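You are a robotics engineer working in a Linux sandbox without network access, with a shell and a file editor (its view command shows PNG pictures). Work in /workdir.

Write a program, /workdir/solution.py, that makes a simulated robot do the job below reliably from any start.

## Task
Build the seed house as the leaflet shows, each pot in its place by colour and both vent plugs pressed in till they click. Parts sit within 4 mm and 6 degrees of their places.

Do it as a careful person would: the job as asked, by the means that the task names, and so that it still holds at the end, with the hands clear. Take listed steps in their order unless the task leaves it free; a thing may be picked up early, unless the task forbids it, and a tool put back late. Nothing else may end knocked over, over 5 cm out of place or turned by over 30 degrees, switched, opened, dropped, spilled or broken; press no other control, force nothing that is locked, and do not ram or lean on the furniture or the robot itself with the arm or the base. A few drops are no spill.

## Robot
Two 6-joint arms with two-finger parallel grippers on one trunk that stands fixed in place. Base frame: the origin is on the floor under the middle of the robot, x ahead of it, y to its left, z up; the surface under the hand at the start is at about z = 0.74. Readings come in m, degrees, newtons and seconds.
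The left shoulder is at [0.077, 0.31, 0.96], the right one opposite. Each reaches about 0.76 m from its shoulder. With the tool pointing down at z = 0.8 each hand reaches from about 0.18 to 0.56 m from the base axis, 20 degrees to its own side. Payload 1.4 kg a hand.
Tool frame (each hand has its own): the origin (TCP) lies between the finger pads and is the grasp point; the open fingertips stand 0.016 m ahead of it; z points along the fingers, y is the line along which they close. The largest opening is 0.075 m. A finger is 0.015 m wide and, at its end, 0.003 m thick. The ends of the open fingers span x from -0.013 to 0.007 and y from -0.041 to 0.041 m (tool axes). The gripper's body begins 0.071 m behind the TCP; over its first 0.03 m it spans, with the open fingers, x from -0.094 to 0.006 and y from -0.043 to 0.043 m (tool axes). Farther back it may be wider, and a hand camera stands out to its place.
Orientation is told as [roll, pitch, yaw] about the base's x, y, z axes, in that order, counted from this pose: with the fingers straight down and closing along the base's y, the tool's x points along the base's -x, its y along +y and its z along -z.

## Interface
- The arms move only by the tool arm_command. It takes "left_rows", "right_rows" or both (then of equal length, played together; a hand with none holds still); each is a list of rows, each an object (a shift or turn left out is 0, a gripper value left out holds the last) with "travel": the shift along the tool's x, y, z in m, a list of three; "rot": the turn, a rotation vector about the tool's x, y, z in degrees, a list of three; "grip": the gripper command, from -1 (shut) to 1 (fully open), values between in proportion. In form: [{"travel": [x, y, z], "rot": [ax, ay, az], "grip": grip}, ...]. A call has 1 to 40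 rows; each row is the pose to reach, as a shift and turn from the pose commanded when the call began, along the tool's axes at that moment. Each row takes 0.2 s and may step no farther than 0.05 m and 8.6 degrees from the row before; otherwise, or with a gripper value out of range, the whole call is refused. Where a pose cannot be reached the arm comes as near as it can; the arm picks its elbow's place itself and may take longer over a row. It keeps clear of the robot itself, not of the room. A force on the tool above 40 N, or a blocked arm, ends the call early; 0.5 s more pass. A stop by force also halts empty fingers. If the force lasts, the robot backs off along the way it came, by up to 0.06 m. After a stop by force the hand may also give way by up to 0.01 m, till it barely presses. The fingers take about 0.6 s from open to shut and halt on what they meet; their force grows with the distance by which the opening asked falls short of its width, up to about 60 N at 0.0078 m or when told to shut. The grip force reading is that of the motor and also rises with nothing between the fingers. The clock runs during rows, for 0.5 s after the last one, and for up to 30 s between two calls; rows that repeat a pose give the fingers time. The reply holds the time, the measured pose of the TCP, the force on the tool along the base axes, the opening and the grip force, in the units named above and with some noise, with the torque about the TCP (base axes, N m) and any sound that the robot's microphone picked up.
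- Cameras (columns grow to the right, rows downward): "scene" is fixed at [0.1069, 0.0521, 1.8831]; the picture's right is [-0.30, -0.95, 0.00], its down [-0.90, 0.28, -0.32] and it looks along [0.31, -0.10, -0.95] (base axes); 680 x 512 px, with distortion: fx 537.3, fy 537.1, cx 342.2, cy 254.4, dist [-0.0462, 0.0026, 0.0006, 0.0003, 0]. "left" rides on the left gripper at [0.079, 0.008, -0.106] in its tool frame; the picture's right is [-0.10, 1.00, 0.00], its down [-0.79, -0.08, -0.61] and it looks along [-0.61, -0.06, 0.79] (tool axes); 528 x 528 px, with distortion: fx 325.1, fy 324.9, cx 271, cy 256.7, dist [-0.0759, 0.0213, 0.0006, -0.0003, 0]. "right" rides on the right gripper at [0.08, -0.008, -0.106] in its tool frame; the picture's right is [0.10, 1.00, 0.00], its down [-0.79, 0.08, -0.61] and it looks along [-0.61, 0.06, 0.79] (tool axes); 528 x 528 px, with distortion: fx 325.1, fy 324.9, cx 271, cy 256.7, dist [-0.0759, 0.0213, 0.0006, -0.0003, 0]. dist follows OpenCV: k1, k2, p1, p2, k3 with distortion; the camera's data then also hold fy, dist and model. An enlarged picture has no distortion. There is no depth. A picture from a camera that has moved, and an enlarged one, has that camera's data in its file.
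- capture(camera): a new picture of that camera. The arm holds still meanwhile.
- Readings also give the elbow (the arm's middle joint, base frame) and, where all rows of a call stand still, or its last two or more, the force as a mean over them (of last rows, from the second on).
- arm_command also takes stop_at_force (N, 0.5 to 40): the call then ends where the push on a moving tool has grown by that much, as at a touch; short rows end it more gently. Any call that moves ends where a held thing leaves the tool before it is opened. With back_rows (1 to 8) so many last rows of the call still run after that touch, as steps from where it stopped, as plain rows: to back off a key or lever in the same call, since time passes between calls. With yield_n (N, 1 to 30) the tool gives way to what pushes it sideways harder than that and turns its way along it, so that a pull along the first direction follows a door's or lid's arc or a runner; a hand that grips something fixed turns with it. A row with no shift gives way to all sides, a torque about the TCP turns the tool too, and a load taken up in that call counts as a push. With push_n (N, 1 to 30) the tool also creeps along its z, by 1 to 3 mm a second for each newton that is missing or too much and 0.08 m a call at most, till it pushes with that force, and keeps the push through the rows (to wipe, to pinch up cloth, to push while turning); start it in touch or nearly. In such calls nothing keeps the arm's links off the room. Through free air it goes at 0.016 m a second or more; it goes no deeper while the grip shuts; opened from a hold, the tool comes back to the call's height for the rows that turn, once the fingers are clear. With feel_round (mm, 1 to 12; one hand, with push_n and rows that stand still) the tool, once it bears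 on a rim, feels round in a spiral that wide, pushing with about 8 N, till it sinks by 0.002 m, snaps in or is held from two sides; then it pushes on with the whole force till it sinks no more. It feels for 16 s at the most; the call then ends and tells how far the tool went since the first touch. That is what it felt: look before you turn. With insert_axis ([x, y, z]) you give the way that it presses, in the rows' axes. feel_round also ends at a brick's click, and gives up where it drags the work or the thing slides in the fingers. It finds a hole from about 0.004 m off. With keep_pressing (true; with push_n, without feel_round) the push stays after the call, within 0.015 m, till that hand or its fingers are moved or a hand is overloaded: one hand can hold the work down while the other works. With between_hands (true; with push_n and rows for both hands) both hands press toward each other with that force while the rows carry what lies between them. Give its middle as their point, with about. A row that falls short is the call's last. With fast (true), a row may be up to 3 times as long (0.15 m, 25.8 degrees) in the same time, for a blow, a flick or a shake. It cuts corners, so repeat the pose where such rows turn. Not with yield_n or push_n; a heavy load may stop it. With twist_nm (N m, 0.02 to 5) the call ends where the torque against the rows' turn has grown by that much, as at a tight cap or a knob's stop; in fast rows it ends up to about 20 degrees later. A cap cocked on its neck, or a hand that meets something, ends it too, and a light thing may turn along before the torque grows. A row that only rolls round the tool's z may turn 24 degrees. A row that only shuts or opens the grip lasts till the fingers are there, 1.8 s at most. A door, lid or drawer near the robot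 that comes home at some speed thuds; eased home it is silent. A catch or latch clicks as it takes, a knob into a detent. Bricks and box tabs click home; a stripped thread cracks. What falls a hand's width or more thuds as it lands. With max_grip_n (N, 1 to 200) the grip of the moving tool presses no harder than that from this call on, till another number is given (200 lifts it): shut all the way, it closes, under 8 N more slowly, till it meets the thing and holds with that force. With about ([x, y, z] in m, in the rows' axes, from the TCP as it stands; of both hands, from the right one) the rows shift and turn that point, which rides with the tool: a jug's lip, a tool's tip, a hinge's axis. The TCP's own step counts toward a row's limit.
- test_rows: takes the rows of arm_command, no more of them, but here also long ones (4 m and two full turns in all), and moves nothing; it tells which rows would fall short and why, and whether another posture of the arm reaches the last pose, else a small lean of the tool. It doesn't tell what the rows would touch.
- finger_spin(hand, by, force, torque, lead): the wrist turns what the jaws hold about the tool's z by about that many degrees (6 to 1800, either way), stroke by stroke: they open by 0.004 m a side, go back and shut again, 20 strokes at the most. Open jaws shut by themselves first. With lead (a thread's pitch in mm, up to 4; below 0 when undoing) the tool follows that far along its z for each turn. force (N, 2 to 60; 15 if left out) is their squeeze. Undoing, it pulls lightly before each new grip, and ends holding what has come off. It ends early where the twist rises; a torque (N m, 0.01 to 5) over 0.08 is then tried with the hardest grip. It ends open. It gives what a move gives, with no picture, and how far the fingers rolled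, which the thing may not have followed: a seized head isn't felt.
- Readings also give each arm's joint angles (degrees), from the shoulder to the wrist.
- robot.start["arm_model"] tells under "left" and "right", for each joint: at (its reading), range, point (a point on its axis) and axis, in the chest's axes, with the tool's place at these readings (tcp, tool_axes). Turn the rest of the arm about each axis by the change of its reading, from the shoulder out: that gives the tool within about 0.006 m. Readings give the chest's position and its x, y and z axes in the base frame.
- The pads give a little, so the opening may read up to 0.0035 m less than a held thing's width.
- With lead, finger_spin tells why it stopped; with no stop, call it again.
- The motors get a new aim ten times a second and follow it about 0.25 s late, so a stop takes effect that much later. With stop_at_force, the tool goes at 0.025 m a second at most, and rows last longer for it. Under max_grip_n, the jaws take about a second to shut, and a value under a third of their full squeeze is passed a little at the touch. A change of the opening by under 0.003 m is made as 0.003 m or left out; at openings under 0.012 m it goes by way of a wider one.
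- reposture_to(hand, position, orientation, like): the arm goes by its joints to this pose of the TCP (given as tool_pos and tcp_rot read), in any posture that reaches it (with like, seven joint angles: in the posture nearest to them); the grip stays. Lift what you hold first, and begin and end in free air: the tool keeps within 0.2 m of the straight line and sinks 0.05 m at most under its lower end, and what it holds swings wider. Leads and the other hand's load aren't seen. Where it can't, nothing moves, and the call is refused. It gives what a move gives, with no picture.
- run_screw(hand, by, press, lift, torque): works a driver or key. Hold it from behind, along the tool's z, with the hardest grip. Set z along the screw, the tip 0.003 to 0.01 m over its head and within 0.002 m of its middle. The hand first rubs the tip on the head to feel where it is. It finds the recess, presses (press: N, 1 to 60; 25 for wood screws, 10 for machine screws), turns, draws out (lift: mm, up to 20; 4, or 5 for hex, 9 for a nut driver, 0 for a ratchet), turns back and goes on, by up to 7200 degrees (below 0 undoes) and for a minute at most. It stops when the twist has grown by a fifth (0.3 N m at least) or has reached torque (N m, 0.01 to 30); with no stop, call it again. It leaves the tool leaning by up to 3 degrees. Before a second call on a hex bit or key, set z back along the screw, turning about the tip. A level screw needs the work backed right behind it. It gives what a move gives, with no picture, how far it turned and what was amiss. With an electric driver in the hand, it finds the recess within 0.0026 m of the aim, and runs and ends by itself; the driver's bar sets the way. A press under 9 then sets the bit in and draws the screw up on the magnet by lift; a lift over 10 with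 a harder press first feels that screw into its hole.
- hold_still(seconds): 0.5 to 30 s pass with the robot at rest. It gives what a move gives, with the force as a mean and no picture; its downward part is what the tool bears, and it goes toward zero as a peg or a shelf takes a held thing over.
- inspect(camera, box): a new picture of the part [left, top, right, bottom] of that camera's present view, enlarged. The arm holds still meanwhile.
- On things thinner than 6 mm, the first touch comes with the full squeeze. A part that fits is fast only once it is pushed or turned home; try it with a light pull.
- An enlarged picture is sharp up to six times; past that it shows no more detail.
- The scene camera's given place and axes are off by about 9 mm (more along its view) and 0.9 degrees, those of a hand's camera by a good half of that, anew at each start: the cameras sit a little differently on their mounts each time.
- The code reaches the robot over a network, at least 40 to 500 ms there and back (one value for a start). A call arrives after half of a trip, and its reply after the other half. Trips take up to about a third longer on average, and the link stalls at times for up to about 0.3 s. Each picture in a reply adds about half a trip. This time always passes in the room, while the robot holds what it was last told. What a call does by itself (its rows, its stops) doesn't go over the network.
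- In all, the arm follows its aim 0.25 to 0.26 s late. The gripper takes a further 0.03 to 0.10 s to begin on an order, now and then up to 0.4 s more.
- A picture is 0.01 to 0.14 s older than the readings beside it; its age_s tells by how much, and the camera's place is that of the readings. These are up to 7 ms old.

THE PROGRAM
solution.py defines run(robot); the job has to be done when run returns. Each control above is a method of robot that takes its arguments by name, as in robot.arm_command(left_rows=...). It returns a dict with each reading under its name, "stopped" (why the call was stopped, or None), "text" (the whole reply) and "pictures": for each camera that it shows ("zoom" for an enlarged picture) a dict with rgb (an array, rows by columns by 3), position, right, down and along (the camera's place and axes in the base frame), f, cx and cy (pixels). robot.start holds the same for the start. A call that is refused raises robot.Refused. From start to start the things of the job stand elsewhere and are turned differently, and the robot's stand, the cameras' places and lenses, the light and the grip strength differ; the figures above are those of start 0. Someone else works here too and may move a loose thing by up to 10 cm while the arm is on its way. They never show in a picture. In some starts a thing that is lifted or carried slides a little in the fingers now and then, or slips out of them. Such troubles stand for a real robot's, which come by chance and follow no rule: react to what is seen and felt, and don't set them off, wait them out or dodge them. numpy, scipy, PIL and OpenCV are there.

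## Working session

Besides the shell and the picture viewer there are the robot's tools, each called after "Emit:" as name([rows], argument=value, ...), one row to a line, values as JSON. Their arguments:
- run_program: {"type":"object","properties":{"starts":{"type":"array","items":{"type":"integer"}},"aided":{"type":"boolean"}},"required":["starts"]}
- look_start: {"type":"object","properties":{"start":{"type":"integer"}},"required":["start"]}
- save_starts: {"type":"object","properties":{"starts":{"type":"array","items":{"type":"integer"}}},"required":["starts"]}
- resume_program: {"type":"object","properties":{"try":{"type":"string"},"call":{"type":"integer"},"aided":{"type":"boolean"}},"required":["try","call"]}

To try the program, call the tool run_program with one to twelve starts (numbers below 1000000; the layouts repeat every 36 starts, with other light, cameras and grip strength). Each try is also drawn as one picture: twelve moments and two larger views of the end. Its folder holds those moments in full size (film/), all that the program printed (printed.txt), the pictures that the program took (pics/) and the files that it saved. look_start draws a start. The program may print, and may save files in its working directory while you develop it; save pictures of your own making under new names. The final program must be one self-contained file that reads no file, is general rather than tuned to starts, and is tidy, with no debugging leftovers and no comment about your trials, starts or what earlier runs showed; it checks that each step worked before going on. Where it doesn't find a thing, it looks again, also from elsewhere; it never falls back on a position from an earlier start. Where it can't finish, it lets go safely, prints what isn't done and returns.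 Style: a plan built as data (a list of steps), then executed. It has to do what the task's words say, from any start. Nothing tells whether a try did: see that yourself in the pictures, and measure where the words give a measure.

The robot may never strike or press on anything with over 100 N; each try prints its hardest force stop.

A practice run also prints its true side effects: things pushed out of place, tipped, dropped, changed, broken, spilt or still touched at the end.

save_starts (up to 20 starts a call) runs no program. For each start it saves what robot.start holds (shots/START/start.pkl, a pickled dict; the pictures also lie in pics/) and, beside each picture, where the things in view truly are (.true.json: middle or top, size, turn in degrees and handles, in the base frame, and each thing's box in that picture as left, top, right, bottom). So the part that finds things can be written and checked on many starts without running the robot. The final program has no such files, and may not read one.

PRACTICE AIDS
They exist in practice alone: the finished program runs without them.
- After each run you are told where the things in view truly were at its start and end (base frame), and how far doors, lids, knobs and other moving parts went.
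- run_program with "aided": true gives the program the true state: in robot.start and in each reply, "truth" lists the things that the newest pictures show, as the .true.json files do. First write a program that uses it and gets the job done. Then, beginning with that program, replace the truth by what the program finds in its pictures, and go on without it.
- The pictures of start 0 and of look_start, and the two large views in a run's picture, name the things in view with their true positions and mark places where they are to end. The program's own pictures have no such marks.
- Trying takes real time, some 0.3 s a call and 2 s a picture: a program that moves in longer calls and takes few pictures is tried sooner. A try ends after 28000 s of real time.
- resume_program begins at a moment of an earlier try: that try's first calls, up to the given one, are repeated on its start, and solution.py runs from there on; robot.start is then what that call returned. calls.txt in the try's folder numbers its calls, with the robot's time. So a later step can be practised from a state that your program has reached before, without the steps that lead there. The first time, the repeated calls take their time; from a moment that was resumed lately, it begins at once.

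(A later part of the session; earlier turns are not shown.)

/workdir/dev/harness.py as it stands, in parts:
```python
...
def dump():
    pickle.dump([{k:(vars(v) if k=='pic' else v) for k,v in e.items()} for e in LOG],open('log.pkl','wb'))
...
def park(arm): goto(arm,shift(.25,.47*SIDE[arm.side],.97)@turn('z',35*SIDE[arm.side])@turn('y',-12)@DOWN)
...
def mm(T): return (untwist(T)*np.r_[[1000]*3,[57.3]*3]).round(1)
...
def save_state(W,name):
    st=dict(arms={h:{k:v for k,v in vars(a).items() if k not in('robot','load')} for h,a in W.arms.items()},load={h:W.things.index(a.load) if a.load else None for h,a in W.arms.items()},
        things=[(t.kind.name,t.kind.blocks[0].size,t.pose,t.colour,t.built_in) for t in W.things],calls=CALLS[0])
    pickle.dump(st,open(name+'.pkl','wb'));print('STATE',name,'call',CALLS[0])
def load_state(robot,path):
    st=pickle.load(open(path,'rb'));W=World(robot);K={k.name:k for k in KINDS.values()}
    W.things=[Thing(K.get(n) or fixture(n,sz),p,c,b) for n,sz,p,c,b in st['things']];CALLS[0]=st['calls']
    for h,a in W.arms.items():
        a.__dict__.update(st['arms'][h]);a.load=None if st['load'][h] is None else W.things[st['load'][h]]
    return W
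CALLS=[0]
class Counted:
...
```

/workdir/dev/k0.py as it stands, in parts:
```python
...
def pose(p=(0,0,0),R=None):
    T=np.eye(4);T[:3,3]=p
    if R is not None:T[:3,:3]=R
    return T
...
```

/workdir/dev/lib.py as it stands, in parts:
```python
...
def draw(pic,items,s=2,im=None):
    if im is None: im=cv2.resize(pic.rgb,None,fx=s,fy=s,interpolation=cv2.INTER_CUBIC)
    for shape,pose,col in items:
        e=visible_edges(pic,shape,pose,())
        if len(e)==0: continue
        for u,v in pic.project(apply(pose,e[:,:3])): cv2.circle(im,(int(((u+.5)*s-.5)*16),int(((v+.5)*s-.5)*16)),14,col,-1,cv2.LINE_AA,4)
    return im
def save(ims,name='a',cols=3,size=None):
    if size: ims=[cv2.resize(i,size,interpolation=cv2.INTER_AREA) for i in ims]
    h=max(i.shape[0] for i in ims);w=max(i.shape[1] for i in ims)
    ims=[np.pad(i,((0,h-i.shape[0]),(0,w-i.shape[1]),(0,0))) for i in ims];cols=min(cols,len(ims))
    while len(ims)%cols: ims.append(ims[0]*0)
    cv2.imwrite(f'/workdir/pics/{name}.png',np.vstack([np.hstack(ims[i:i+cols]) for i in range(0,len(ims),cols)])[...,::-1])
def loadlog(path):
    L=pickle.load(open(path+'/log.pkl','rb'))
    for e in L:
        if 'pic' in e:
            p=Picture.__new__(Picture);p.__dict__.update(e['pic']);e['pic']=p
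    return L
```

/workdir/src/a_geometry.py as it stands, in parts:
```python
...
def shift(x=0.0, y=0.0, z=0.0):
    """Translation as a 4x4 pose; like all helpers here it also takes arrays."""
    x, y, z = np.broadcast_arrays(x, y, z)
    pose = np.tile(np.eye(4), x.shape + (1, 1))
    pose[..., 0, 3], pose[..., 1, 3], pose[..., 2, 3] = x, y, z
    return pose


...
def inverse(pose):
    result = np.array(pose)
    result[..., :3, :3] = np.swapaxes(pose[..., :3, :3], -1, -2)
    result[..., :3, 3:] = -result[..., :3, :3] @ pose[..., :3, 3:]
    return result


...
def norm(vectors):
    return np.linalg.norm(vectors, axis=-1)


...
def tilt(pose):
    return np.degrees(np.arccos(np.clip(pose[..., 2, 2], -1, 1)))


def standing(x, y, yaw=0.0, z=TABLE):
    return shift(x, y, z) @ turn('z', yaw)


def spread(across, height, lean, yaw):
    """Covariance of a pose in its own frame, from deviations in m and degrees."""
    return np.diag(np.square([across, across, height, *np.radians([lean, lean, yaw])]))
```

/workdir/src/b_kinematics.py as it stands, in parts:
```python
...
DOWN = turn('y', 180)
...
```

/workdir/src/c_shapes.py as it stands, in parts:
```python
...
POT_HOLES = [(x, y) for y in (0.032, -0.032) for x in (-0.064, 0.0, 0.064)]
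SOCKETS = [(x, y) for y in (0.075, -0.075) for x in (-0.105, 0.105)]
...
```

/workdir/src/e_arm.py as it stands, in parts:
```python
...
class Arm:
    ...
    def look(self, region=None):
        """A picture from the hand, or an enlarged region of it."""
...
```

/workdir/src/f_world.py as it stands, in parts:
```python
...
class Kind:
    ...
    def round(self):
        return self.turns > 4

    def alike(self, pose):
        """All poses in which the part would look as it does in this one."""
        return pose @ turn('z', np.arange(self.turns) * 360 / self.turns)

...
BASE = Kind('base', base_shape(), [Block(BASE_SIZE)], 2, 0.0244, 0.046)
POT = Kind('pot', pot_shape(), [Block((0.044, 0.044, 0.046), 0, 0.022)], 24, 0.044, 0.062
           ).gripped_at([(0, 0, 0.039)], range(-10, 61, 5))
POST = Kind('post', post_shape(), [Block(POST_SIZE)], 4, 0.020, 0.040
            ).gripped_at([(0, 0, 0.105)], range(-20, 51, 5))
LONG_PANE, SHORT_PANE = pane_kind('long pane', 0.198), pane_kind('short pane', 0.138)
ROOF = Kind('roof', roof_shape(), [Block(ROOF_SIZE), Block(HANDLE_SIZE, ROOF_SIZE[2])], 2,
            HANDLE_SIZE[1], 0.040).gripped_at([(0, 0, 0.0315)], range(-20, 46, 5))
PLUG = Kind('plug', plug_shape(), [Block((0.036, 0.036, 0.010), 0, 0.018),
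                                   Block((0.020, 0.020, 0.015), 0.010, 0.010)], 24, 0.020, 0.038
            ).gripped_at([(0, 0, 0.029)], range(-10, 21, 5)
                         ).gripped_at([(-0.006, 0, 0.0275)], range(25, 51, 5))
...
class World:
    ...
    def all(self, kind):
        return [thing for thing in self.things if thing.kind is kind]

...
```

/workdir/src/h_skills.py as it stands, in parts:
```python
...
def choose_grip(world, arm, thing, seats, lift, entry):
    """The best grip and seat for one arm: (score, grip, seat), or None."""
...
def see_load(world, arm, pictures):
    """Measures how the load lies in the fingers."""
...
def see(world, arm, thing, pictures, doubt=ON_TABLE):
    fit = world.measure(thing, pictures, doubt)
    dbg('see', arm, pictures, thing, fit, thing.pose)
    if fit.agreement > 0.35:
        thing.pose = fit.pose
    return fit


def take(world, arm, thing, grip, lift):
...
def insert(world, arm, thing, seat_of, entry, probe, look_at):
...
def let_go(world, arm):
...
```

```bash
cd /workdir && cat src/e_arm.py src/f_world.py
```

```text
# ---------------------------------------------------------------- one arm: calibration and motion

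CAMERA_MOUNT = {'left': twist([0.0794, 0.0078, -0.1063, -0.4965, -0.5476, 1.6028]),
                'right': twist([0.0795, -0.0078, -0.1068, -0.5336, -0.4838, 1.4161])}
# Joint zeros (6), sag of shoulder and elbow (2), play of the swing joint (1), camera mount (6).
ERROR_MEAN = np.r_[np.zeros(6), 0.1, 0.3, -0.19, np.zeros(6)]
ERROR_SPREAD = np.r_[1, 1, 1.2, 2.5, 2, 3, 0.06, 0.3, 0.05, 0.003, 0.003, 0.0056, [0.005] * 3]
JOINT_NOISE = np.array([0.06, 0.06, 0.06, 0.08, 0.08, 0.08])


def true_joints(errors, read, lead=0.0):
    """Where the joints are when they read so; lead is how far the aim is ahead of the swing."""
    joints = read + errors[:6]
    joints[..., 0] += errors[8] * np.tanh(lead / 0.2)
    joints[..., 1:3] += errors[6:8] * (gravity_load(read) - [8.5, 5.2])
    return joints


def stride(first, second):
    """Distance and angle between poses."""
    step = untwist(inverse(first) @ second)
    return norm(step[..., :3]), np.degrees(norm(step[..., 3:]))


class Arm:
    """Moves and looks in true room coordinates, learning its own errors from a landmark."""

    def __init__(self, robot, side):
        self.robot, self.side = robot, side
        self.errors, self.error_doubt = ERROR_MEAN.copy(), np.diag(ERROR_SPREAD ** 2)
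        self.prior, self.prior_root = self.errors.copy(), np.diag(ERROR_SPREAD)
        self.sightings = []
        self.load, self.in_hand = None, None
        self.note(robot.start)
        self.aim = self.read.copy()

    def note(self, reply):
        tool = shift(*reply[f'{self.side}_tool_pos'])
        tool[:3, :3] = Rotation.from_euler('xyz', reply[f'{self.side}_tcp_rot'], True).as_matrix()
        self.read = backward(self.side, tool @ DOWN)
        self.opening = reply[f'{self.side}_grip_width']
        self.reply = reply

    @property
    def mount(self):
        return CAMERA_MOUNT[self.side] @ twist(self.errors[9:])

    @property
    def joints(self):
        return true_joints(self.errors, self.read, self.aim[0] - self.read[0])

    @property
    def tool(self):
        return forward(self.side, self.joints)

    def readings_for(self, joints):
        read = joints - self.errors[:6]
        for _ in range(2):
            read = read + joints - true_joints(self.errors, read)
        return read

    def camera(self, errors, read, lead):
        tool = forward(self.side, true_joints(errors, read, lead))
        return tool @ CAMERA_MOUNT[self.side] @ twist(errors[9:])

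    def camera_motion(self, read, lead):
        """How the camera's pose changes with each of the errors."""
        pose = self.camera(self.errors, read, lead)
        moved = [self.camera(self.errors + step, read, lead) for step in 1e-5 * np.eye(15)]
        return 1e5 * untwist(inverse(pose) @ np.array(moved)).T

    def look(self, region=None):
        """A picture from the hand, or an enlarged region of it."""
        if region is None:
            picture = Picture(self.robot.capture(camera=self.side)['pictures'][self.side])
            self.read = backward(self.side, picture.pose @ inverse(CAMERA_MOUNT[self.side]))
        else:
            reply = self.robot.inspect(camera=self.side, box=[float(edge) for edge in region])
            picture = Picture(reply['pictures']['zoom'])
        tool = forward(self.side, self.read)
        picture.pose = inverse(tool @ CAMERA_MOUNT[self.side]) @ picture.pose
        lead = self.aim[0] - self.read[0]
        picture.pose = self.camera(self.errors, self.read, lead) @ picture.pose
        motion = self.camera_motion(self.read, lead)
        picture.doubt = (motion @ self.error_doubt @ motion.T
                         + motion[:, :6] * JOINT_NOISE ** 2 @ motion[:, :6].T)
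        picture.blinds = placed(gripper_solids(self.opening), self.tool, 0.0015)
        return picture

    def find_fingers(self, picture):
        """Learns how the camera sits on the hand from the open fingers in its picture."""
        picture.pose, picture.blinds = CAMERA_MOUNT[self.side], []
        carry = adjoint(picture.pose)
        doubt = np.diag(ERROR_SPREAD[9:] ** 2)
        fit = fit_pose([picture], finger_shape(), np.eye(4), carry @ doubt @ carry.T)
        if fit.agreement < 0.6:
            return False
        doubt = np.linalg.inv(carry.T @ fit.information @ carry + np.linalg.inv(doubt))
        self.prior[9:] = untwist(inverse(picture.pose) @ inverse(fit.pose) @ picture.pose)
        self.prior_root[9:, 9:] = np.linalg.cholesky(doubt + spread(0.0004, 0.0005, 0.1, 0.1))
        self.errors, self.error_doubt = self.prior.copy(), self.prior_root @ self.prior_root.T
        return True

    def sight(self, picture, fit, landmark):
        """Notes how a numbered landmark that stands on the table was seen."""
        lead = self.aim[0] - self.read[0]
        seen = inverse(picture.pose) @ fit.pose
        motion = adjoint(inverse(seen)) @ self.camera_motion(self.read, lead)[:, :6]
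        doubt = (np.linalg.inv(fit.information) * 2 + motion * JOINT_NOISE ** 2 @ motion.T
                 + spread(0.0001, 0.0003, 0.1, 0.03))
        weight = np.linalg.inv(np.linalg.cholesky(doubt))
        self.sightings.append((self.read, lead, seen, weight, landmark))

    def reset_aim(self):
        """Makes the robot's commanded pose a known one, right where the hand is."""
        tool = forward(self.side, self.read)
        angles = Rotation.from_matrix((tool @ DOWN)[:3, :3]).as_euler('xyz', True)
        self.aim = self.read.copy()
        self.note(self.robot.reposture_to(hand=self.side, position=tool[:3, 3].tolist(),
                                          orientation=angles.tolist()))

    def send(self, aims, opening=None, **options):
        """Plays joint aims as rows, one each 0.2 s; tells whether the robot got through them."""
        aims = np.vstack([self.aim, aims])
        poses = forward(self.side, aims)
        far, angle = stride(poses[:-1], poses[1:])
        pieces = np.ceil(np.maximum(far / 0.047, angle / 8.1) + 1e-9).astype(int)
        aims = np.vstack([np.linspace(a, b, n + 1)[1:] for a, b, n in zip(aims, aims[1:], pieces)])
        grip = {} if opening is None else {'grip': float(np.clip(2 * opening / OPENING - 1, -1, 1))}
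        for chunk in np.array_split(aims, (len(aims) + 39) // 40):
            steps = untwist(inverse(forward(self.side, self.aim)) @ forward(self.side, chunk))
            rows = [{'travel': step[:3].tolist(), 'rot': np.degrees(step[3:]).tolist(), **grip}
                    for step in steps]
            self.note(self.robot.arm_command(**{f'{self.side}_rows': rows}, **options))
            self.aim = chunk[-1]
            if self.reply['stopped']:
                self.aim = self.read.copy()
                return False
        return True

    def paced(self, path, speed):
        """Joint angles along a path, one set per row, easing in and out."""
        poses = forward(self.side, path)
        far, angle = stride(poses[:-1], poses[1:])
        cost = np.r_[0, np.cumsum(np.maximum(far, angle * 0.0045) + 1e-9)]
        count = int(cost[-1] / (0.2 * speed)) + 2
        time = np.arange(1, count + 1) / count
        along = cost[-1] * (time - 0.05 * np.sin(2 * np.pi * time))
        return np.stack([np.interp(along, cost, joint) for joint in path.T], 1)

    def leading(self, joints):
        """Aims that run ahead of the wanted joint angles by the lag that friction causes."""
        reads, last = self.readings_for(joints), self.readings_for(self.joints)
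        lead, aims = np.clip((self.aim - self.read) / FRICTION_LAG, -1, 1), []
        for read in reads:
            lead, last = np.clip(lead + (read - last) / 0.12, -1, 1), read
            aims.append(read + lead * (FRICTION_LAG - self.errors[8] * np.eye(6)[0]))
        return np.array(aims)

    def follow(self, paths, speed=0.16, opening=None, rest=1):
        """Runs along joint paths, pausing between them."""
        rows = [self.paced(path, speed) for path in paths]
        joints = np.vstack([part for leg in rows for part in (leg, leg[-1:])] + [rows[-1][-1]] * rest)
        return self.send(self.leading(joints), opening)

    def line(self, start, end):
        """Joint path that takes the tool straight from one pose to another."""
        steps = np.linspace(0, 1, 21)[:, None] * untwist(inverse(start) @ end)
        return backward(self.side, start @ twist(steps))

    def set_fingers(self, opening, **options):
        return self.send([self.aim] * 2, opening, **options)


def calibrate(arms):
    """Refits the arms' errors to all their sightings; returns the landmarks' poses."""
    arms = [arm for arm in arms if arm.sightings]
    data = [[np.array(column) for column in zip(*arm.sightings)] for arm in arms]
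    weights, marks = (np.concatenate([columns[i] for columns in data]) for i in (3, 4))
    marks, first, which = np.unique(marks, return_index=True, return_inverse=True)
    count = 15 * len(arms)

    def seen_poses(values):
        return np.concatenate([
            arm.camera(arm.prior + arm.prior_root @ own, read, lead) @ seen
            for arm, own, (read, lead, seen, _, _) in zip(arms, values[:count].reshape(-1, 15), data)])

    def landmarks(values):
        return standing(*(values[count:].reshape(-1, 3) * [0.01, 0.01, 1]).T)

    def misfit(values):
        off = untwist(inverse(landmarks(values)[which]) @ seen_poses(values))
        off = (weights @ off[..., None])[..., 0]
        return np.r_[(off / (1 + norm(off)[:, None] ** 2 / 30) ** 0.3).ravel(), values[:count]]

    start = np.concatenate([np.linalg.solve(arm.prior_root, arm.errors - arm.prior) for arm in arms])
    poses = seen_poses(start)[first]
    start = np.r_[start, np.c_[poses[:, :2, 3] / 0.01, heading(poses)].ravel()]
    result = least_squares(misfit, start, method='lm', max_nfev=25 * len(start))
    doubt = np.linalg.inv(result.jac.T @ result.jac)
    for index, arm in enumerate(arms):
        own = slice(15 * index, 15 * index + 15)
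        arm.errors = arm.prior + arm.prior_root @ result.x[own]
        arm.error_doubt = arm.prior_root @ doubt[own, own] @ arm.prior_root.T
    return dict(zip(marks.tolist(), landmarks(result.x)))


# ---------------------------------------------------------------- kinds of parts, and the table

@dataclass
class Block:
    """A box, with rounded upright edges, that the arms keep away from."""
    size: tuple
    z: float = 0.0
    rounding: float = 0.0

    def distance(self, points):
        beyond = np.abs(points - [0, 0, self.z + self.size[2] / 2]) - np.array(self.size) / 2
        x, y, z = beyond[..., 0] + self.rounding, beyond[..., 1] + self.rounding, beyond[..., 2]
        flat = np.hypot(np.maximum(x, 0), np.maximum(y, 0)) + np.minimum(np.maximum(x, y), 0)
        flat -= self.rounding
        return np.hypot(np.maximum(flat, 0), np.maximum(z, 0)) + np.minimum(np.maximum(flat, z), 0)

    def balls(self):
        if self.rounding:
            points = np.vstack([circle(self.rounding, z=self.z + z, count=10)
                                for z in (0, self.size[2])])
        else:
            points = np.vstack([box_edges(self.size, 0.022, z=self.z)[:, :3]] + [
                rectangle(*self.size[:2], z=self.z + z) for z in (0, self.size[2])])
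        return np.c_[points[:, :3], np.zeros(len(points))]


@dataclass
class Kind:
    name: str
    shape: Shape
    blocks: list
    turns: int = 1         # it looks the same after a full turn divided by this
    width: float = 0.0     # between the fingers that hold it
    opening: float = 0.0   # of the fingers that come to it or leave it
    grips: np.ndarray = field(default_factory=lambda: np.zeros((0, 4, 4)))

    @property
    def round(self):
        return self.turns > 4

    def alike(self, pose):
        """All poses in which the part would look as it does in this one."""
        return pose @ turn('z', np.arange(self.turns) * 360 / self.turns)

    def balls(self):
        return np.vstack([block.balls() for block in self.blocks])

    def gripped_at(self, points, leans):
        """Adds the grips at these points, leaning along the fingers' faces, that fit the part."""
        grips = np.concatenate([self.alike(np.eye(4)) @ shift(*point) @ turn('y', -lean) @ DOWN
                                for point in points for lean in leans])
        balls = hand_balls(self.opening)
        room = np.min([block.distance(apply(grips, balls[:, :3])) - balls[:, 3]
                       for block in self.blocks], (0, 2))
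        self.grips = np.concatenate([self.grips, grips[room > 0.0015]])
        return self


def pane_kind(name, length):
    offsets = np.arange(-3, 4) * (length / 2 - 0.045) / 3
    kind = Kind(name, pane_shape(length), [Block((length, PANE_THICKNESS, PANE_HEIGHT))], 2,
                PANE_THICKNESS, 0.022)
    return kind.gripped_at([(x, 0, PANE_HEIGHT - 0.012) for x in offsets], range(-30, 46, 5))


BASE = Kind('base', base_shape(), [Block(BASE_SIZE)], 2, 0.0244, 0.046)
POT = Kind('pot', pot_shape(), [Block((0.044, 0.044, 0.046), 0, 0.022)], 24, 0.044, 0.062
           ).gripped_at([(0, 0, 0.039)], range(-10, 61, 5))
POST = Kind('post', post_shape(), [Block(POST_SIZE)], 4, 0.020, 0.040
            ).gripped_at([(0, 0, 0.105)], range(-20, 51, 5))
LONG_PANE, SHORT_PANE = pane_kind('long pane', 0.198), pane_kind('short pane', 0.138)
ROOF = Kind('roof', roof_shape(), [Block(ROOF_SIZE), Block(HANDLE_SIZE, ROOF_SIZE[2])], 2,
            HANDLE_SIZE[1], 0.040).gripped_at([(0, 0, 0.0315)], range(-20, 46, 5))
PLUG = Kind('plug', plug_shape(), [Block((0.036, 0.036, 0.010), 0, 0.018),
                                   Block((0.020, 0.020, 0.015), 0.010, 0.010)], 24, 0.020, 0.038
            ).gripped_at([(0, 0, 0.029)], range(-10, 21, 5)
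                         ).gripped_at([(-0.006, 0, 0.0275)], range(25, 51, 5))


def fixture(name, size):
    return Kind(name, Shape(box_edges(size, 0.007), [box(size)]), [Block(size)])


@dataclass(eq=False)
class Thing:
    kind: Kind
    pose: np.ndarray
    colour: str = ''
    built_in: bool = False

    def __str__(self):
        return f'{self.colour} {self.kind.name}'.strip()

    def distance(self, points):
        local = apply(inverse(self.pose), points)
        return np.min([block.distance(local) for block in self.kind.blocks], 0)


def arm_balls(side, joints, opening, carried=None):
    """Middles and radii of balls over the forearm, the hand and what it carries."""
    frames = link_frames(side, joints)
    hand = hand_balls(opening) if carried is None else np.vstack([hand_balls(opening), carried])
    fore = [(x, 0, ELBOW_RISE) for x in np.linspace(0.03, FOREARM + 0.01, 7)] + [(0, 0, 0)]
    middles = np.concatenate([apply(frames[-1], hand[:, :3]), apply(frames[2], fore),
                              apply(frames[3], [(0.03, 0, 0), (0.07, 0, 0.03)])], -2)
    return middles, np.r_[hand[:, 3], [0.042] * 10]


class World:
    """What is known about the things on the table, and how to move the arms among them."""

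    def __init__(self, robot):
        self.robot = robot
        self.arms = {side: Arm(robot, side) for side in SIDE}
        self.things = [Thing(fixture('trunk', (0.2, 0.4, 0.8)), standing(0, 0, z=0.5))]
        self.random = np.random.default_rng(0)

    def all(self, kind):
        return [thing for thing in self.things if thing.kind is kind]

    def other(self, arm):
        return self.arms['left' if arm.side == 'right' else 'right']

    def resting(self, but=()):
        held = [arm.load for arm in self.arms.values()]
        return [thing for thing in self.things if thing not in held and thing not in but]

    def carried_balls(self, arm):
        if arm.load is not None:
            balls = arm.load.kind.balls()
            return np.c_[apply(arm.in_hand, balls[:, :3]), balls[:, 3]]

    def clearance(self, arm, joints, opening, carried=None, but=(), partner=True):
        """Least distance from the arm to anything else, for each set of joint angles."""
        middles, radii = arm_balls(arm.side, joints.reshape(-1, 6), opening, carried)
        room = np.minimum((middles[..., 2] - radii).min(1) - TABLE, 0.06)
        for thing in self.resting(but):
            near = np.flatnonzero((thing.distance(middles[:, ::6]) - radii[::6]).min(1) < 0.11)
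            room[near] = np.minimum(room[near], (thing.distance(middles[near]) - radii).min(1))
        if partner:
            other = self.other(arm)
            theirs, sizes = arm_balls(other.side, other.joints, other.opening,
                                      self.carried_balls(other))
            gaps = norm(middles[:, :, None][:, radii > 0] - theirs[sizes > 0])
            gaps = gaps - radii[radii > 0, None] - sizes[sizes > 0]
            room = np.minimum(room, gaps.min((1, 2)) - 0.04)
        return room.reshape(joints.shape[:-1])

    def route(self, arm, goal, opening):
        """Straight joint paths, by way of at most two corners, that keep clear of everything."""
        start, carried = arm.joints, self.carried_balls(arm)
        ends = self.clearance(arm, np.array([start, goal]), opening, carried)

        def leg(first, second):
            count = int(np.abs(second - first) @ [0.5, 0.5, 0.4, 0.3, 0.3, 0.15] / 1.2) + 3
            return np.linspace(first, second, count)

        def safe(path):
            tips = forward(arm.side, path)[:, :3, 3]
            wanted = np.min([end + 0.2 * norm(tips - forward(arm.side, joints)[:3, 3]) - 0.003
                             for end, joints in zip(ends, (start, goal))], 0)
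            return all((self.clearance(arm, path[first::4], opening, carried)
                        > np.minimum(wanted, 0.022)[first::4]).all()
                       for first in range(min(4, len(path))))

        def raised(joints, height):
            pose = shift(z=height) @ forward(arm.side, joints)
            options = backward(arm.side, np.array([
                shift(*(-back * unit((pose[:3, 3] - shoulder(arm.side)) * [1, 1, 0]))) @ pose
                for back in (0, 0.03, 0.06, 0.1)]))
            return np.clip(options[np.argmax(options[:, 2] > 30)], JOINT_LOW + 5, JOINT_HIGH - 5)

        ways = [[]]
        for height in (0.04, 0.08, 0.13, 0.19):
            up, over = raised(start, height), raised(goal, height)
            ways += [[up], [over], [raised((start + goal) / 2, height)], [up, over]]
        for _ in range(60):
            ways.append([np.clip(raised(end, self.random.uniform(0.02, 0.2))
                                 + self.random.normal(size=6) * 10, JOINT_LOW + 5, JOINT_HIGH - 5)
                         for end in (start, goal)])
        for way in ways:
            corners = [start, *way, goal]
            legs = [leg(a, b) for a, b in zip(corners, corners[1:])]
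            if all(safe(path) for path in legs):
                return legs
        raise Trouble(f'the {arm.side} arm finds no free way')

    def travel(self, arm, goal, opening=None):
        """Takes the arm to these joint angles through free air."""
        legs = self.route(arm, goal, max(opening or 0, arm.opening))
        if not arm.follow(legs, opening=opening, rest=2):
            raise Trouble(f'the {arm.side} arm was stopped on its way')

    def blinds(self, thing):
        return [solid for other in self.things if other is not thing
                for solid in placed(other.kind.shape.solids, other.pose, 0.001)]

    def look(self, arm):
        picture = arm.look()
        if arm.load is not None:
            arm.load.pose = arm.tool @ arm.in_hand
        return picture

    def measure(self, thing, pictures, doubt, guess=None):
        """Fits a thing where it is believed to be, allowing for the camera's own error."""
        guess = thing.pose if guess is None else guess
        carry = adjoint(inverse(guess) @ pictures[0].pose)
        doubt = doubt + carry @ pictures[0].doubt @ carry.T
        if thing.kind.round:
            doubt = doubt * np.outer(*[[1, 1, 1, 1, 1, 0]] * 2)
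        return fit_pose(pictures, thing.kind.shape, guess, doubt, self.blinds(thing))
```

```bash
cd /workdir && cat src/h_skills.py dev/harness.py dev/x2.py dev/lib.py dev/mk.sh; cat runs/011_start0/printed.txt; cat runs/011_start0/calls.txt | cut -c1-200 | tail -30
```

```text
# ---------------------------------------------------------------- taking and placing

BACK_OFF = 0.045
ON_TABLE = spread(0.003, 0.0007, 0.3, 1.5)
IN_FINGERS = spread(0.0015, 0.002, 1.5, 1.5)


def raised(pose, height):
    return shift(z=height) @ pose


def backed(tool, distance=BACK_OFF):
    return tool @ shift(z=-distance)


def grip_options(world, arm, thing, grips, lift):
    """Joint angles for coming to the thing, closing on it and lifting it, for each grip."""
    tools = thing.pose @ grips
    return backward(arm.side, np.stack([backed(tools), tools, raised(tools, lift)], -3))


def comfort(arm, joints):
    """Score of a sequence of joint angles: room to the limits counts, up to a point."""
    reads = arm.readings_for(joints)
    return np.minimum(joint_room(reads).min(-1), 16)


def choose_grip(world, arm, thing, seats, lift, entry):
    """The best grip and seat for one arm: (score, grip, seat), or None."""
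    kind, grips = thing.kind, thing.kind.grips
    taking = grip_options(world, arm, thing, grips, lift)
    tools = seats[None] @ grips[:, None]
    placing = backward(arm.side, np.stack([raised(tools, entry + 0.015), tools, backed(tools)], -3))
    room = np.minimum(comfort(arm, taking)[:, None], comfort(arm, placing))
    lean = tilt(grips @ DOWN)
    score = (room - (0.1 * lean + 60 * norm(grips[:, :2, 3]))[:, None]
             - 0.012 * np.abs(taking[:, None, 1, 5]) - 0.012 * np.abs(placing[:, :, 1, 5]))
    order = [index for index in np.argsort(-score, None) if room.flat[index] > 3]
    best, taking_room = None, {}
    for index in order[:250]:
        grip, seat = np.unravel_index(index, score.shape)
        if best and score[grip, seat] < best[0]:
            break
        if grip not in taking_room:
            path = np.linspace(*taking[grip, :2], 4)
            taking_room[grip] = world.clearance(arm, path, kind.opening, but=[thing], partner=False).min()
        if taking_room[grip] < 0.002:
            continue
        path = np.linspace(*placing[grip, seat, 1:], 4)
        gap = min(taking_room[grip], world.clearance(arm, path, kind.opening, but=[thing], partner=False).min())
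        value = score[grip, seat] - 1000 * max(0.01 - gap, 0)
        if gap > 0.002 and (best is None or value > best[0]):
            best = (value, grips[grip], seats[seat])
    return best


def see_load(world, arm, pictures):
    """Measures how the load lies in the fingers."""
    thing = arm.load
    fit = fit_pose(pictures, thing.kind.shape, arm.tool @ arm.in_hand, IN_FINGERS * np.outer(*[[1, 1, 1, 1, 1, not thing.kind.round]] * 2), world.blinds(thing))
    dbg('load', arm, pictures, thing, fit, arm.tool @ arm.in_hand)
    if fit.agreement > 0.35:
        thing.pose, arm.in_hand = fit.pose, inverse(arm.tool) @ fit.pose
    return fit


def see(world, arm, thing, pictures, doubt=ON_TABLE):
    fit = world.measure(thing, pictures, doubt)
    dbg('see', arm, pictures, thing, fit, thing.pose)
    if fit.agreement > 0.35:
        thing.pose = fit.pose
    return fit


def take(world, arm, thing, grip, lift):
    kind = thing.kind
    world.travel(arm, backward(arm.side, backed(thing.pose @ grip)), kind.opening)
    see(world, arm, thing, [world.look(arm)])
    tool = thing.pose @ grip
    arm.follow([arm.line(arm.tool, backed(tool, 0.03)), arm.line(backed(tool, 0.03), tool)], 0.05)
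    see(world, arm, thing, [world.look(arm)], spread(0.001, 0.0007, 0.3, 0.5))
    say('grip error', mm(inverse(thing.pose @ grip) @ arm.tool))
    arm.set_fingers(0)
    say('width', arm.opening, arm.reply[f'{arm.side}_grip_force'])
    arm.load, arm.in_hand = thing, inverse(arm.tool) @ thing.pose
    arm.follow([arm.line(arm.tool, raised(arm.tool, lift))], 0.06, rest=2)
    see_load(world, arm, [world.look(arm)])
    say('in hand', mm(grip @ arm.in_hand))


def stroke_down(arm, top, mouth, bottom):
    """Lowers the tool through three poses; every joint gets a run-up, so that none sticks."""
    upper, lower = arm.line(top, mouth), arm.line(mouth, bottom)
    travel = upper[-1] - upper[0]
    run_up = np.where(travel < 0, -1, 1) * np.maximum(0.8 - np.abs(travel), 0)
    upper = upper - np.linspace(1.3, -0.3, len(upper)).clip(0, 1)[:, None] * run_up
    start = arm.paced(np.linspace(arm.joints, upper[0], 5), 0.06)
    down = arm.paced(np.vstack([upper, lower]), 0.022)
    return arm.send(arm.leading(np.vstack([start, start[-1:], down, down[-1:]])))


def insert(world, arm, thing, seat_of, entry, probe, look_at):
    nudge = np.zeros(3)
    world.travel(arm, backward(arm.side, raised(seat_of(), entry + 0.015) @ inverse(arm.in_hand)))
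    pictures = [world.look(arm)]
    see_load(world, arm, pictures)
    look_at(pictures)
    for attempt in range(6):
        seat = seat_of()
        aimed = shift(*nudge[:2]) @ seat @ turn('z', nudge[2]) @ inverse(arm.in_hand)
        stroke_down(arm, raised(aimed, entry + 0.014), raised(aimed, entry + 0.002), raised(aimed, entry - probe))
        pictures = [world.look(arm)]
        see_load(world, arm, pictures)
        look_at(pictures)
        off = inverse(seat_of()) @ thing.pose
        say('landed', mm(raised(off, -entry)), arm.reply[f'{arm.side}_force'], (arm.aim - arm.read).round(1))
        if off[2, 3] < entry - probe / 2:
            break
        nudge -= 0.7 * np.r_[thing.pose[:2, 3] - seat_of()[:2, 3], heading(off) * (not thing.kind.round)]
    else:
        raise Trouble('no')
    arm.follow([arm.line(arm.tool, raised(seat_of(), -0.001) @ inverse(arm.in_hand))], 0.04)
    say('seated', mm(inverse(seat_of()) @ arm.tool @ arm.in_hand), arm.reply[f'{arm.side}_force'], (arm.aim - arm.read).round(1))


def let_go(world, arm):
    thing = arm.load
    thing.pose = arm.tool @ arm.in_hand
    arm.set_fingers(thing.kind.opening)
    arm.load = None
    arm.follow([arm.line(arm.tool, backed(arm.tool))], 0.06, rest=2)


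import pickle,time,json,sys,os
np.set_printoptions(precision=2,suppress=True,linewidth=170)
LOG=[]
def truth(robot,name): return [t for t in robot.start['truth'] if t['name']==name]
def tpose(t): return standing(*t['centre'][:2],t['yaw'],t['centre'][2]-t['size'][2]/2)
def keep(arm,pic,tag,**k):
    pic.maps={};LOG.append(dict(tag=tag,side=arm.side,pic=pic,tool=arm.tool,read=arm.read,aim=arm.aim,opening=arm.opening,**k))
def dump():
    pickle.dump([{k:(vars(v) if k=='pic' else v) for k,v in e.items()} for e in LOG],open('log.pkl','wb'))
def part_doubt(pic,pose,own):
    A=adjoint(inverse(pose)@pic.pose);return own+A@pic.doubt@A.T
def goto(arm,T,**k): return arm.follow([np.linspace(arm.joints,backward(arm.side,T),21)],**k)
def views(arm,target,rng,n=20000,dist=(.2,.4),zmin=.94,px=(270,150),tol=60):
    q=rng.uniform([-70,-30,25,-20,-40,-100],[70,70,150,80,40,100],(n*12,6));T=forward(arm.side,q);C=T@arm.mount
    c=apply(inverse(C),target);uv=c[:,:2]/c[:,2:]*325+[271,257]
    ok=(c[:,2]>0)&(norm(c)>dist[0])&(norm(c)<dist[1])&(norm(uv-px)<tol)&(T[:,2,3]>zmin)&(C[:,2,3]>zmin+.02)&(T[:,2,2]<-.6)&(C[:,0,3]>.2)&(T[:,0,3]>.22)&(T[:,0,3]<.56)&(T[:,2,3]<1.08)
    return q[ok]
def calib(A,arm,B,rng,n=8):
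    S=base_shape();Q=views(arm,B[:3,3],rng);Q=Q[forward(arm.side,Q)[:,1,3]*SIDE[arm.side]>-.15][:60]
    for i in range(n):
        M=[arm.camera_motion(q,0) for q in Q];g=[np.trace(np.diag([1e6]*3+[3e4]*3)@m@arm.error_doubt@m.T)/(1+abs(q-arm.joints).max()/150) for m,q in zip(M,Q)]
        k=int(np.argmax(g)) if i<5 else rng.integers(len(Q));q=Q[k];Q=np.delete(Q,k,0)
        arm.follow([np.linspace(arm.joints,q,21)],rest=2);p=arm.look()
        f=fit_pose([p],S,B,part_doubt(p,B,spread(.006,.001,.1,1)))
        e=untwist(inverse(B)@f.pose)*np.r_[[1000]*3,[57.3]*3]
        if f.agreement>.6: arm.sight(p,f,0);B=calibrate(A.values())[0]
        print(arm.side,round(f.agreement,2),f.points,e,(arm.joints-q));keep(arm,p,'cal',fit=f.pose,B=B)
    print(arm.errors[:9],arm.errors[9:12]*1000,np.degrees(arm.errors[12:]),np.sqrt(np.diag(arm.error_doubt))[:6])
    return B
def park(arm): goto(arm,shift(.25,.47*SIDE[arm.side],.97)@turn('z',35*SIDE[arm.side])@turn('y',-12)@DOWN)
def zoom_on(arm,pic,P,half):
    u,v=np.clip(pic.project(np.array(P)),half,527-half);return arm.look([u-half,v-half,u+half,v+half])
def mm(T): return (untwist(T)*np.r_[[1000]*3,[57.3]*3]).round(1)
def say(*a): print(*a)
def dbg(tag,arm,pictures,thing,fit,guess):
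    say('  ',tag,str(thing),round(fit.agreement,2),fit.points,mm(inverse(guess)@fit.pose),'#%d'%len(LOG))
    for p in pictures:
        q=Picture.__new__(Picture);q.__dict__.update(vars(p));q.maps={}
        LOG.append(dict(tag=tag,side=arm.side if arm else '',pic=q,kind=thing.kind.name,guess=guess,fit=fit.pose,agreement=fit.agreement))
KINDS={'seed house base':BASE,'corner post':POST,'long pane':LONG_PANE,'short pane':SHORT_PANE,'seedling pot':POT,'seed house roof':ROOF,'vent plug':PLUG}
def aided_world(robot,plugs=()):
    W=World(robot);rng=np.random.default_rng(0)
    for t in robot.start['truth']:
        if t['name'] in KINDS: W.things.append(Thing(KINDS[t['name']],tpose(t)))
    for p in plugs: W.things.append(Thing(PLUG,standing(*p)))
    B=W.all(BASE)[0];B0=B.pose
    for h,a in W.arms.items(): print('fingers',a.find_fingers(Picture(robot.start['pictures'][h])));a.reset_aim();park(a)
    for h in('right','left'): B.pose=calib(W.arms,W.arms[h],B.pose,rng,6);park(W.arms[h])
    print(mm(inverse(B0)@B.pose))
    for t in W.things[1:]:
        if t is not B: t.pose=B.pose@inverse(B0)@t.pose
    return W
def save_state(W,name):
    st=dict(arms={h:{k:v for k,v in vars(a).items() if k not in('robot','load')} for h,a in W.arms.items()},load={h:W.things.index(a.load) if a.load else None for h,a in W.arms.items()},
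        things=[(t.kind.name,t.kind.blocks[0].size,t.pose,t.colour,t.built_in) for t in W.things],calls=CALLS[0])
    pickle.dump(st,open(name+'.pkl','wb'));print('STATE',name,'call',CALLS[0])
def load_state(robot,path):
    st=pickle.load(open(path,'rb'));W=World(robot);K={k.name:k for k in KINDS.values()}
    W.things=[Thing(K.get(n) or fixture(n,sz),p,c,b) for n,sz,p,c,b in st['things']];CALLS[0]=st['calls']
    for h,a in W.arms.items():
        a.__dict__.update(st['arms'][h]);a.load=None if st['load'][h] is None else W.things[st['load'][h]]
    return W
CALLS=[0]
class Counted:
    def __init__(s,r): s.r=r;s.start=r.start;s.Refused=r.Refused
    def __getattr__(s,k):
        f=getattr(s.r,k)
        def g(**kw): CALLS[0]+=1;return f(**kw)
        return g
def run(robot):
    robot=Counted(robot)
    try:
        W=aided_world(robot,[(.582,.169),(.653,.263)]);L,R=W.arms['left'],W.arms['right'];B=W.all(BASE)[0]
        save_state(W,'cal')
        for yaw in (0,180):
            g=turn('z',yaw)@shift(0,0,.033)@DOWN;print(backward('right',B.pose@g))
        g=shift(0,0,.033)@turn('y',-15)@DOWN
        take(W,R,B,g,.004)
        print('force',robot.hold_still(seconds=1)['right_mean force'])
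        goal=standing(.40,-.015,0)
        R.follow([R.line(R.tool,raised(goal,.004)@inverse(R.in_hand))],.06);R.follow([R.line(R.tool,raised(goal,-.001)@inverse(R.in_hand))],.04)
        let_go(W,R);R.follow([R.line(R.tool,raised(R.tool,.08))],rest=2);see(W,R,B,[W.look(R)]);print(B.pose[:3,3],heading(B.pose));park(R)
        save_state(W,'base')
    finally: dump()
import glob,pickle,time,json,sys,os
for _f in sorted(glob.glob('/workdir/src/[a-y]_*.py')): exec(compile(open(_f).read(),_f,'exec'))
np.set_printoptions(precision=3,suppress=True,linewidth=170)
def draw(pic,items,s=2,im=None):
    if im is None: im=cv2.resize(pic.rgb,None,fx=s,fy=s,interpolation=cv2.INTER_CUBIC)
    for shape,pose,col in items:
        e=visible_edges(pic,shape,pose,())
        if len(e)==0: continue
        for u,v in pic.project(apply(pose,e[:,:3])): cv2.circle(im,(int(((u+.5)*s-.5)*16),int(((v+.5)*s-.5)*16)),14,col,-1,cv2.LINE_AA,4)
    return im
def save(ims,name='a',cols=3,size=None):
    if size: ims=[cv2.resize(i,size,interpolation=cv2.INTER_AREA) for i in ims]
    h=max(i.shape[0] for i in ims);w=max(i.shape[1] for i in ims)
    ims=[np.pad(i,((0,h-i.shape[0]),(0,w-i.shape[1]),(0,0))) for i in ims];cols=min(cols,len(ims))
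    while len(ims)%cols: ims.append(ims[0]*0)
    cv2.imwrite(f'/workdir/pics/{name}.png',np.vstack([np.hstack(ims[i:i+cols]) for i in range(0,len(ims),cols)])[...,::-1])
def loadlog(path):
    L=pickle.load(open(path+'/log.pkl','rb'))
    for e in L:
        if 'pic' in e:
            p=Picture.__new__(Picture);p.__dict__.update(e['pic']);e['pic']=p
    return L
#!/bin/bash
cd /workdir; cat src/[a-y]_*.py dev/harness.py "$@" > solution.py; python3 -c "import ast;ast.parse(open('solution.py').read())"
fingers True
fingers True
right 0.87 370 [13.75  6.93 11.26  0.12 -3.48  0.24] [ 0.26  0.57 -0.02  2.05 -0.56  1.27]
right 0.82 290 [ 1.75  0.11 -0.27  0.2  -0.35 -0.11] [ 0.09  0.44 -0.84  1.29 -0.08 -0.12]
right 0.9 287 [ 2.13  0.9   3.96  0.08 -0.33  0.07] [-0.13 -0.03  0.56 -0.41  0.69 -0.53]
right 0.9 291 [-0.51 -0.75 -0.95 -0.04  0.09 -0.04] [ 0.09  0.22 -0.42 -0.05 -0.07 -0.17]
right 0.85 295 [ 0.77 -0.3   0.26 -0.01 -0.01 -0.06] [-0.06  0.17 -0.31  0.06  0.16 -0.21]
right 0.92 349 [-0.36 -0.87  0.04 -0.02 -0.05 -0.25] [-0.09  0.42 -0.51  0.37  0.19 -0.13]
[-0.    0.71 -0.15  2.75 -0.35  0.6   0.01  0.11 -0.2 ] [-3.14  0.91  8.87] [-0.04  0.15  0.25] [1.   0.3  0.49 0.25 0.13 0.33]
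left 0.92 335 [12.49 -8.45  2.03 -0.43 -1.47  0.07] [ 0.17  0.41 -0.36  1.74 -0.57  0.3 ]
left 0.91 313 [ 2.54 -0.06  2.94 -0.   -0.22  0.25] [ 0.22  0.28  0.01  0.23 -0.23 -0.02]
left 0.98 297 [ 0.76  0.01 -0.05  0.06  0.03  0.17] [-0.14  0.3   0.08  0.11  0.4   0.06]
left 0.92 340 [-3.32 -1.67  2.01 -0.32  0.44  0.13] [ 0.05  0.21 -0.35 -0.19  0.42 -0.26]
left 0.88 321 [ 0.51 -0.43  1.44 -0.11 -0.01 -0.1 ] [-0.02  0.01  0.44 -0.04 -0.05 -0.2 ]
left 0.93 310 [ 0.57  0.27  0.31  0.05 -0.05 -0.06] [ 0.13  0.06 -0.06  0.36  0.16 -0.02]
[ 0.02  0.06  0.24  1.36 -0.37  0.34  0.06  0.45 -0.19] [ 0.39 -5.04 13.11] [-0.4  -0.   -0.04] [0.16 0.23 0.35 0.19 0.11 0.27]
[-6.6  1.7  0.   0.   0.  -0.7]
STATE cal call 31
[31.92 84.36 -1.4  81.88 -0.   15.57]
[  34.76   56.76   68.25   54.99    0.   -161.58]
   see base 0.93 148 [-1.4 -0.9 -1.9 -0.2 -0.  -0.2] #12
   see base 0.8 113 [-0.6  0.6  0.1  0.1 -0.   0.1] #13
grip error [-2.3 -1.1 -0.1  0.3 -0.2 -0.1]
width 0.0283 59.8
   load base 0.79 113 [ 0.  -0.5 -0.  -0.1 -0.1 -0.2] #14
in hand [ 2.   0.5 -1.8  0.2 -0.8 -0.4]
force [-5.95, -3.06, -4.47]
   see base 0.35 194 [ 3.8 -0.7 -0.5 -0.   0.2  0.9] #15
[ 0.42 -0.02  0.74] 1.3330185273853385
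STATE base call 46
17 41.2 s arm_command
18 48.1 s arm_command
19 48.5 s capture
20 52.6 s arm_command
21 53.0 s capture
22 55.9 s arm_command
23 56.3 s capture
24 62.2 s arm_command
25 67.3 s arm_command
26 67.7 s capture
27 70.4 s arm_command
28 70.8 s capture
29 80.2 s arm_command
30 80.5 s capture
31 87.0 s arm_command
32 93.5 s arm_command
33 93.8 s capture
34 97.4 s arm_command
35 97.8 s capture
36 99.7 s arm_command
37 101.6 s arm_command
38 102.0 s capture
39 104.2 s hold_still
40 107.4 s arm_command
41 109.2 s arm_command
42 110.8 s arm_command
43 113.3 s arm_command
44 115.6 s arm_command
45 116.0 s capture
46 121.2 s arm_command
```

View /workdir/start0/pics/000_scene.png

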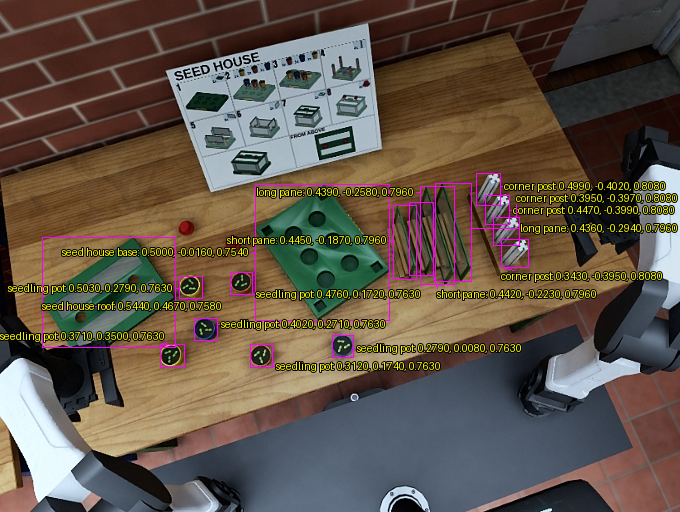

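```bash
cd /workdir && ls runs/011_start0 runs/011_start0/film runs/011_start0/pics | head -60; cat > dev/t18.py <<'E'
exec(open('/workdir/dev/lib.py').read())
L=loadlog(sys.argv[1]);idx=[int(i) for i in sys.argv[2:]]
K={k.name:k for k in (BASE,POT,POST,LONG_PANE,SHORT_PANE,ROOF,PLUG)}
ims=[]
for i in idx:
    e=L[i];p=e['pic']
    it=[(K[e['kind']].shape,e['guess'],(255,0,0)),(K[e['kind']].shape,e['fit'],(255,255,0))] if e.get('kind') in K else []
    im=draw(p,it,s=2 if p.rgb.shape[0]<600 else 1);cv2.putText(im,f"{i} {e['tag']} {e.get('agreement',0):.2f}",(10,30),0,1,(255,0,255),2);ims.append(im)
save(ims,'a',3 if len(ims)>4 else 2,(640,640) if len(ims)>2 else (800,800))
E
python3 dev/t18.py runs/011_start0 12 13 14 15
```

```text
runs/011_start0:
base.pkl
cal.pkl
calls.txt
film
film.png
log.pkl
pics
printed.txt
solution.py

runs/011_start0/film:
00_0s.png
01_15s.png
02_23s.png
03_36s.png
04_48s.png
05_56s.png
06_67s.png
07_80s.png
08_93s.png
09_107s.png
10_113s.png
11_122s.png

runs/011_start0/pics:
000_left.json
000_left.png
000_right.json
000_right.png
000_scene.json
000_scene.png
008_right.json
008_right.png
010_right.json
010_right.png
013_right.json
013_right.png
015_right.json
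015_right.png
018_right.json
018_right.png
021_right.json
021_right.png
026_left.json
026_left.png
028_left.json
028_left.png
031_left.json
031_left.png
036_left.json
036_left.png
038_left.json
038_left.png
041_left.json
041_left.png
046_right.json
046_right.png
048_right.json
048_right.png
```

View /workdir/pics/a.png

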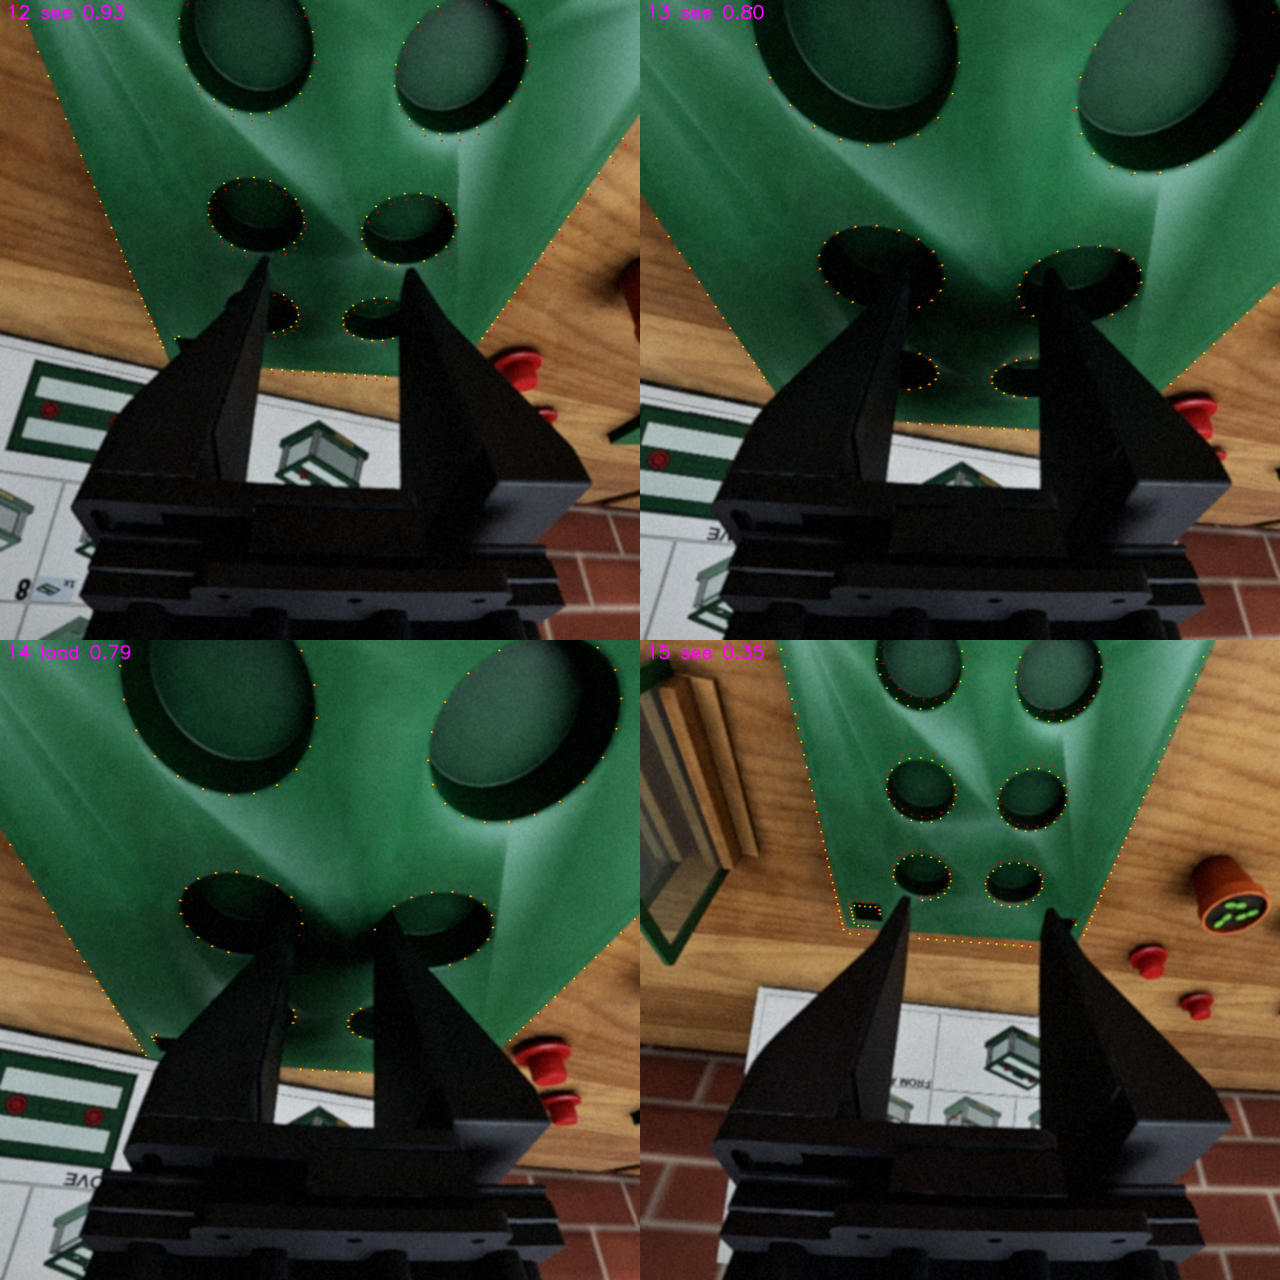

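```bash
cd /workdir && cat > dev/x3.py <<'E'
def transfer(W,arm,thing,seats,lift,entry,probe,ref):
    best=choose_grip(W,arm,thing,ref.pose@seats,lift,entry)
    if best is None: print('no grip',thing,thing.pose[:3,3]);return False
    score,grip,seat=best;local=inverse(ref.pose)@seat
    print('==',arm.side,thing,'score',round(score,1),'lean',tilt(grip@DOWN).round(),'call',CALLS[0])
    take(W,arm,thing,grip,lift)
    insert(W,arm,thing,lambda:ref.pose@local,entry,probe,lambda ps:see(W,arm,ref,ps,spread(.001,.0005,.1,.3)))
    ps=[W.look(arm)];see_load(W,arm,ps);see(W,arm,ref,ps,spread(.001,.0005,.1,.3));print('before release',mm(inverse(ref.pose@local)@thing.pose))
    let_go(W,arm)
    ps=[W.look(arm)];see(W,arm,ref,ps,spread(.001,.0005,.1,.3));see(W,arm,thing,ps,spread(.002,.004,1,2));print('after',mm(inverse(ref.pose@local)@thing.pose))
    return True
def run(robot):
    robot=Counted(robot)
    try:
        W=load_state(robot,'/workdir/runs/011_start0/base.pkl');L,R=W.arms['left'],W.arms['right'];B=W.all(BASE)[0]
        B.pose=standing(.4194,-.015,1.3)
        pots=W.all(POT);posts=W.all(POST)
        print([p.pose[:2,3] for p in pots],[p.pose[:2,3] for p in posts])
        pot=min(pots,key=lambda p:norm(p.pose[:2,3]-[.31,.17]))
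        transfer(W,L,pot,POT.alike(shift(*POT_HOLES[1],.014)),.06,.014,.006,B);park(L)
        post=min(posts,key=lambda p:p.pose[0,3])
        transfer(W,R,post,POST.alike(shift(*SOCKETS[2],.008)),.05,.02,.007,B);park(R)
        save_state(W,'s')
    finally: dump()
E
dev/mk.sh dev/x3.py
```

```text
(no output)
```

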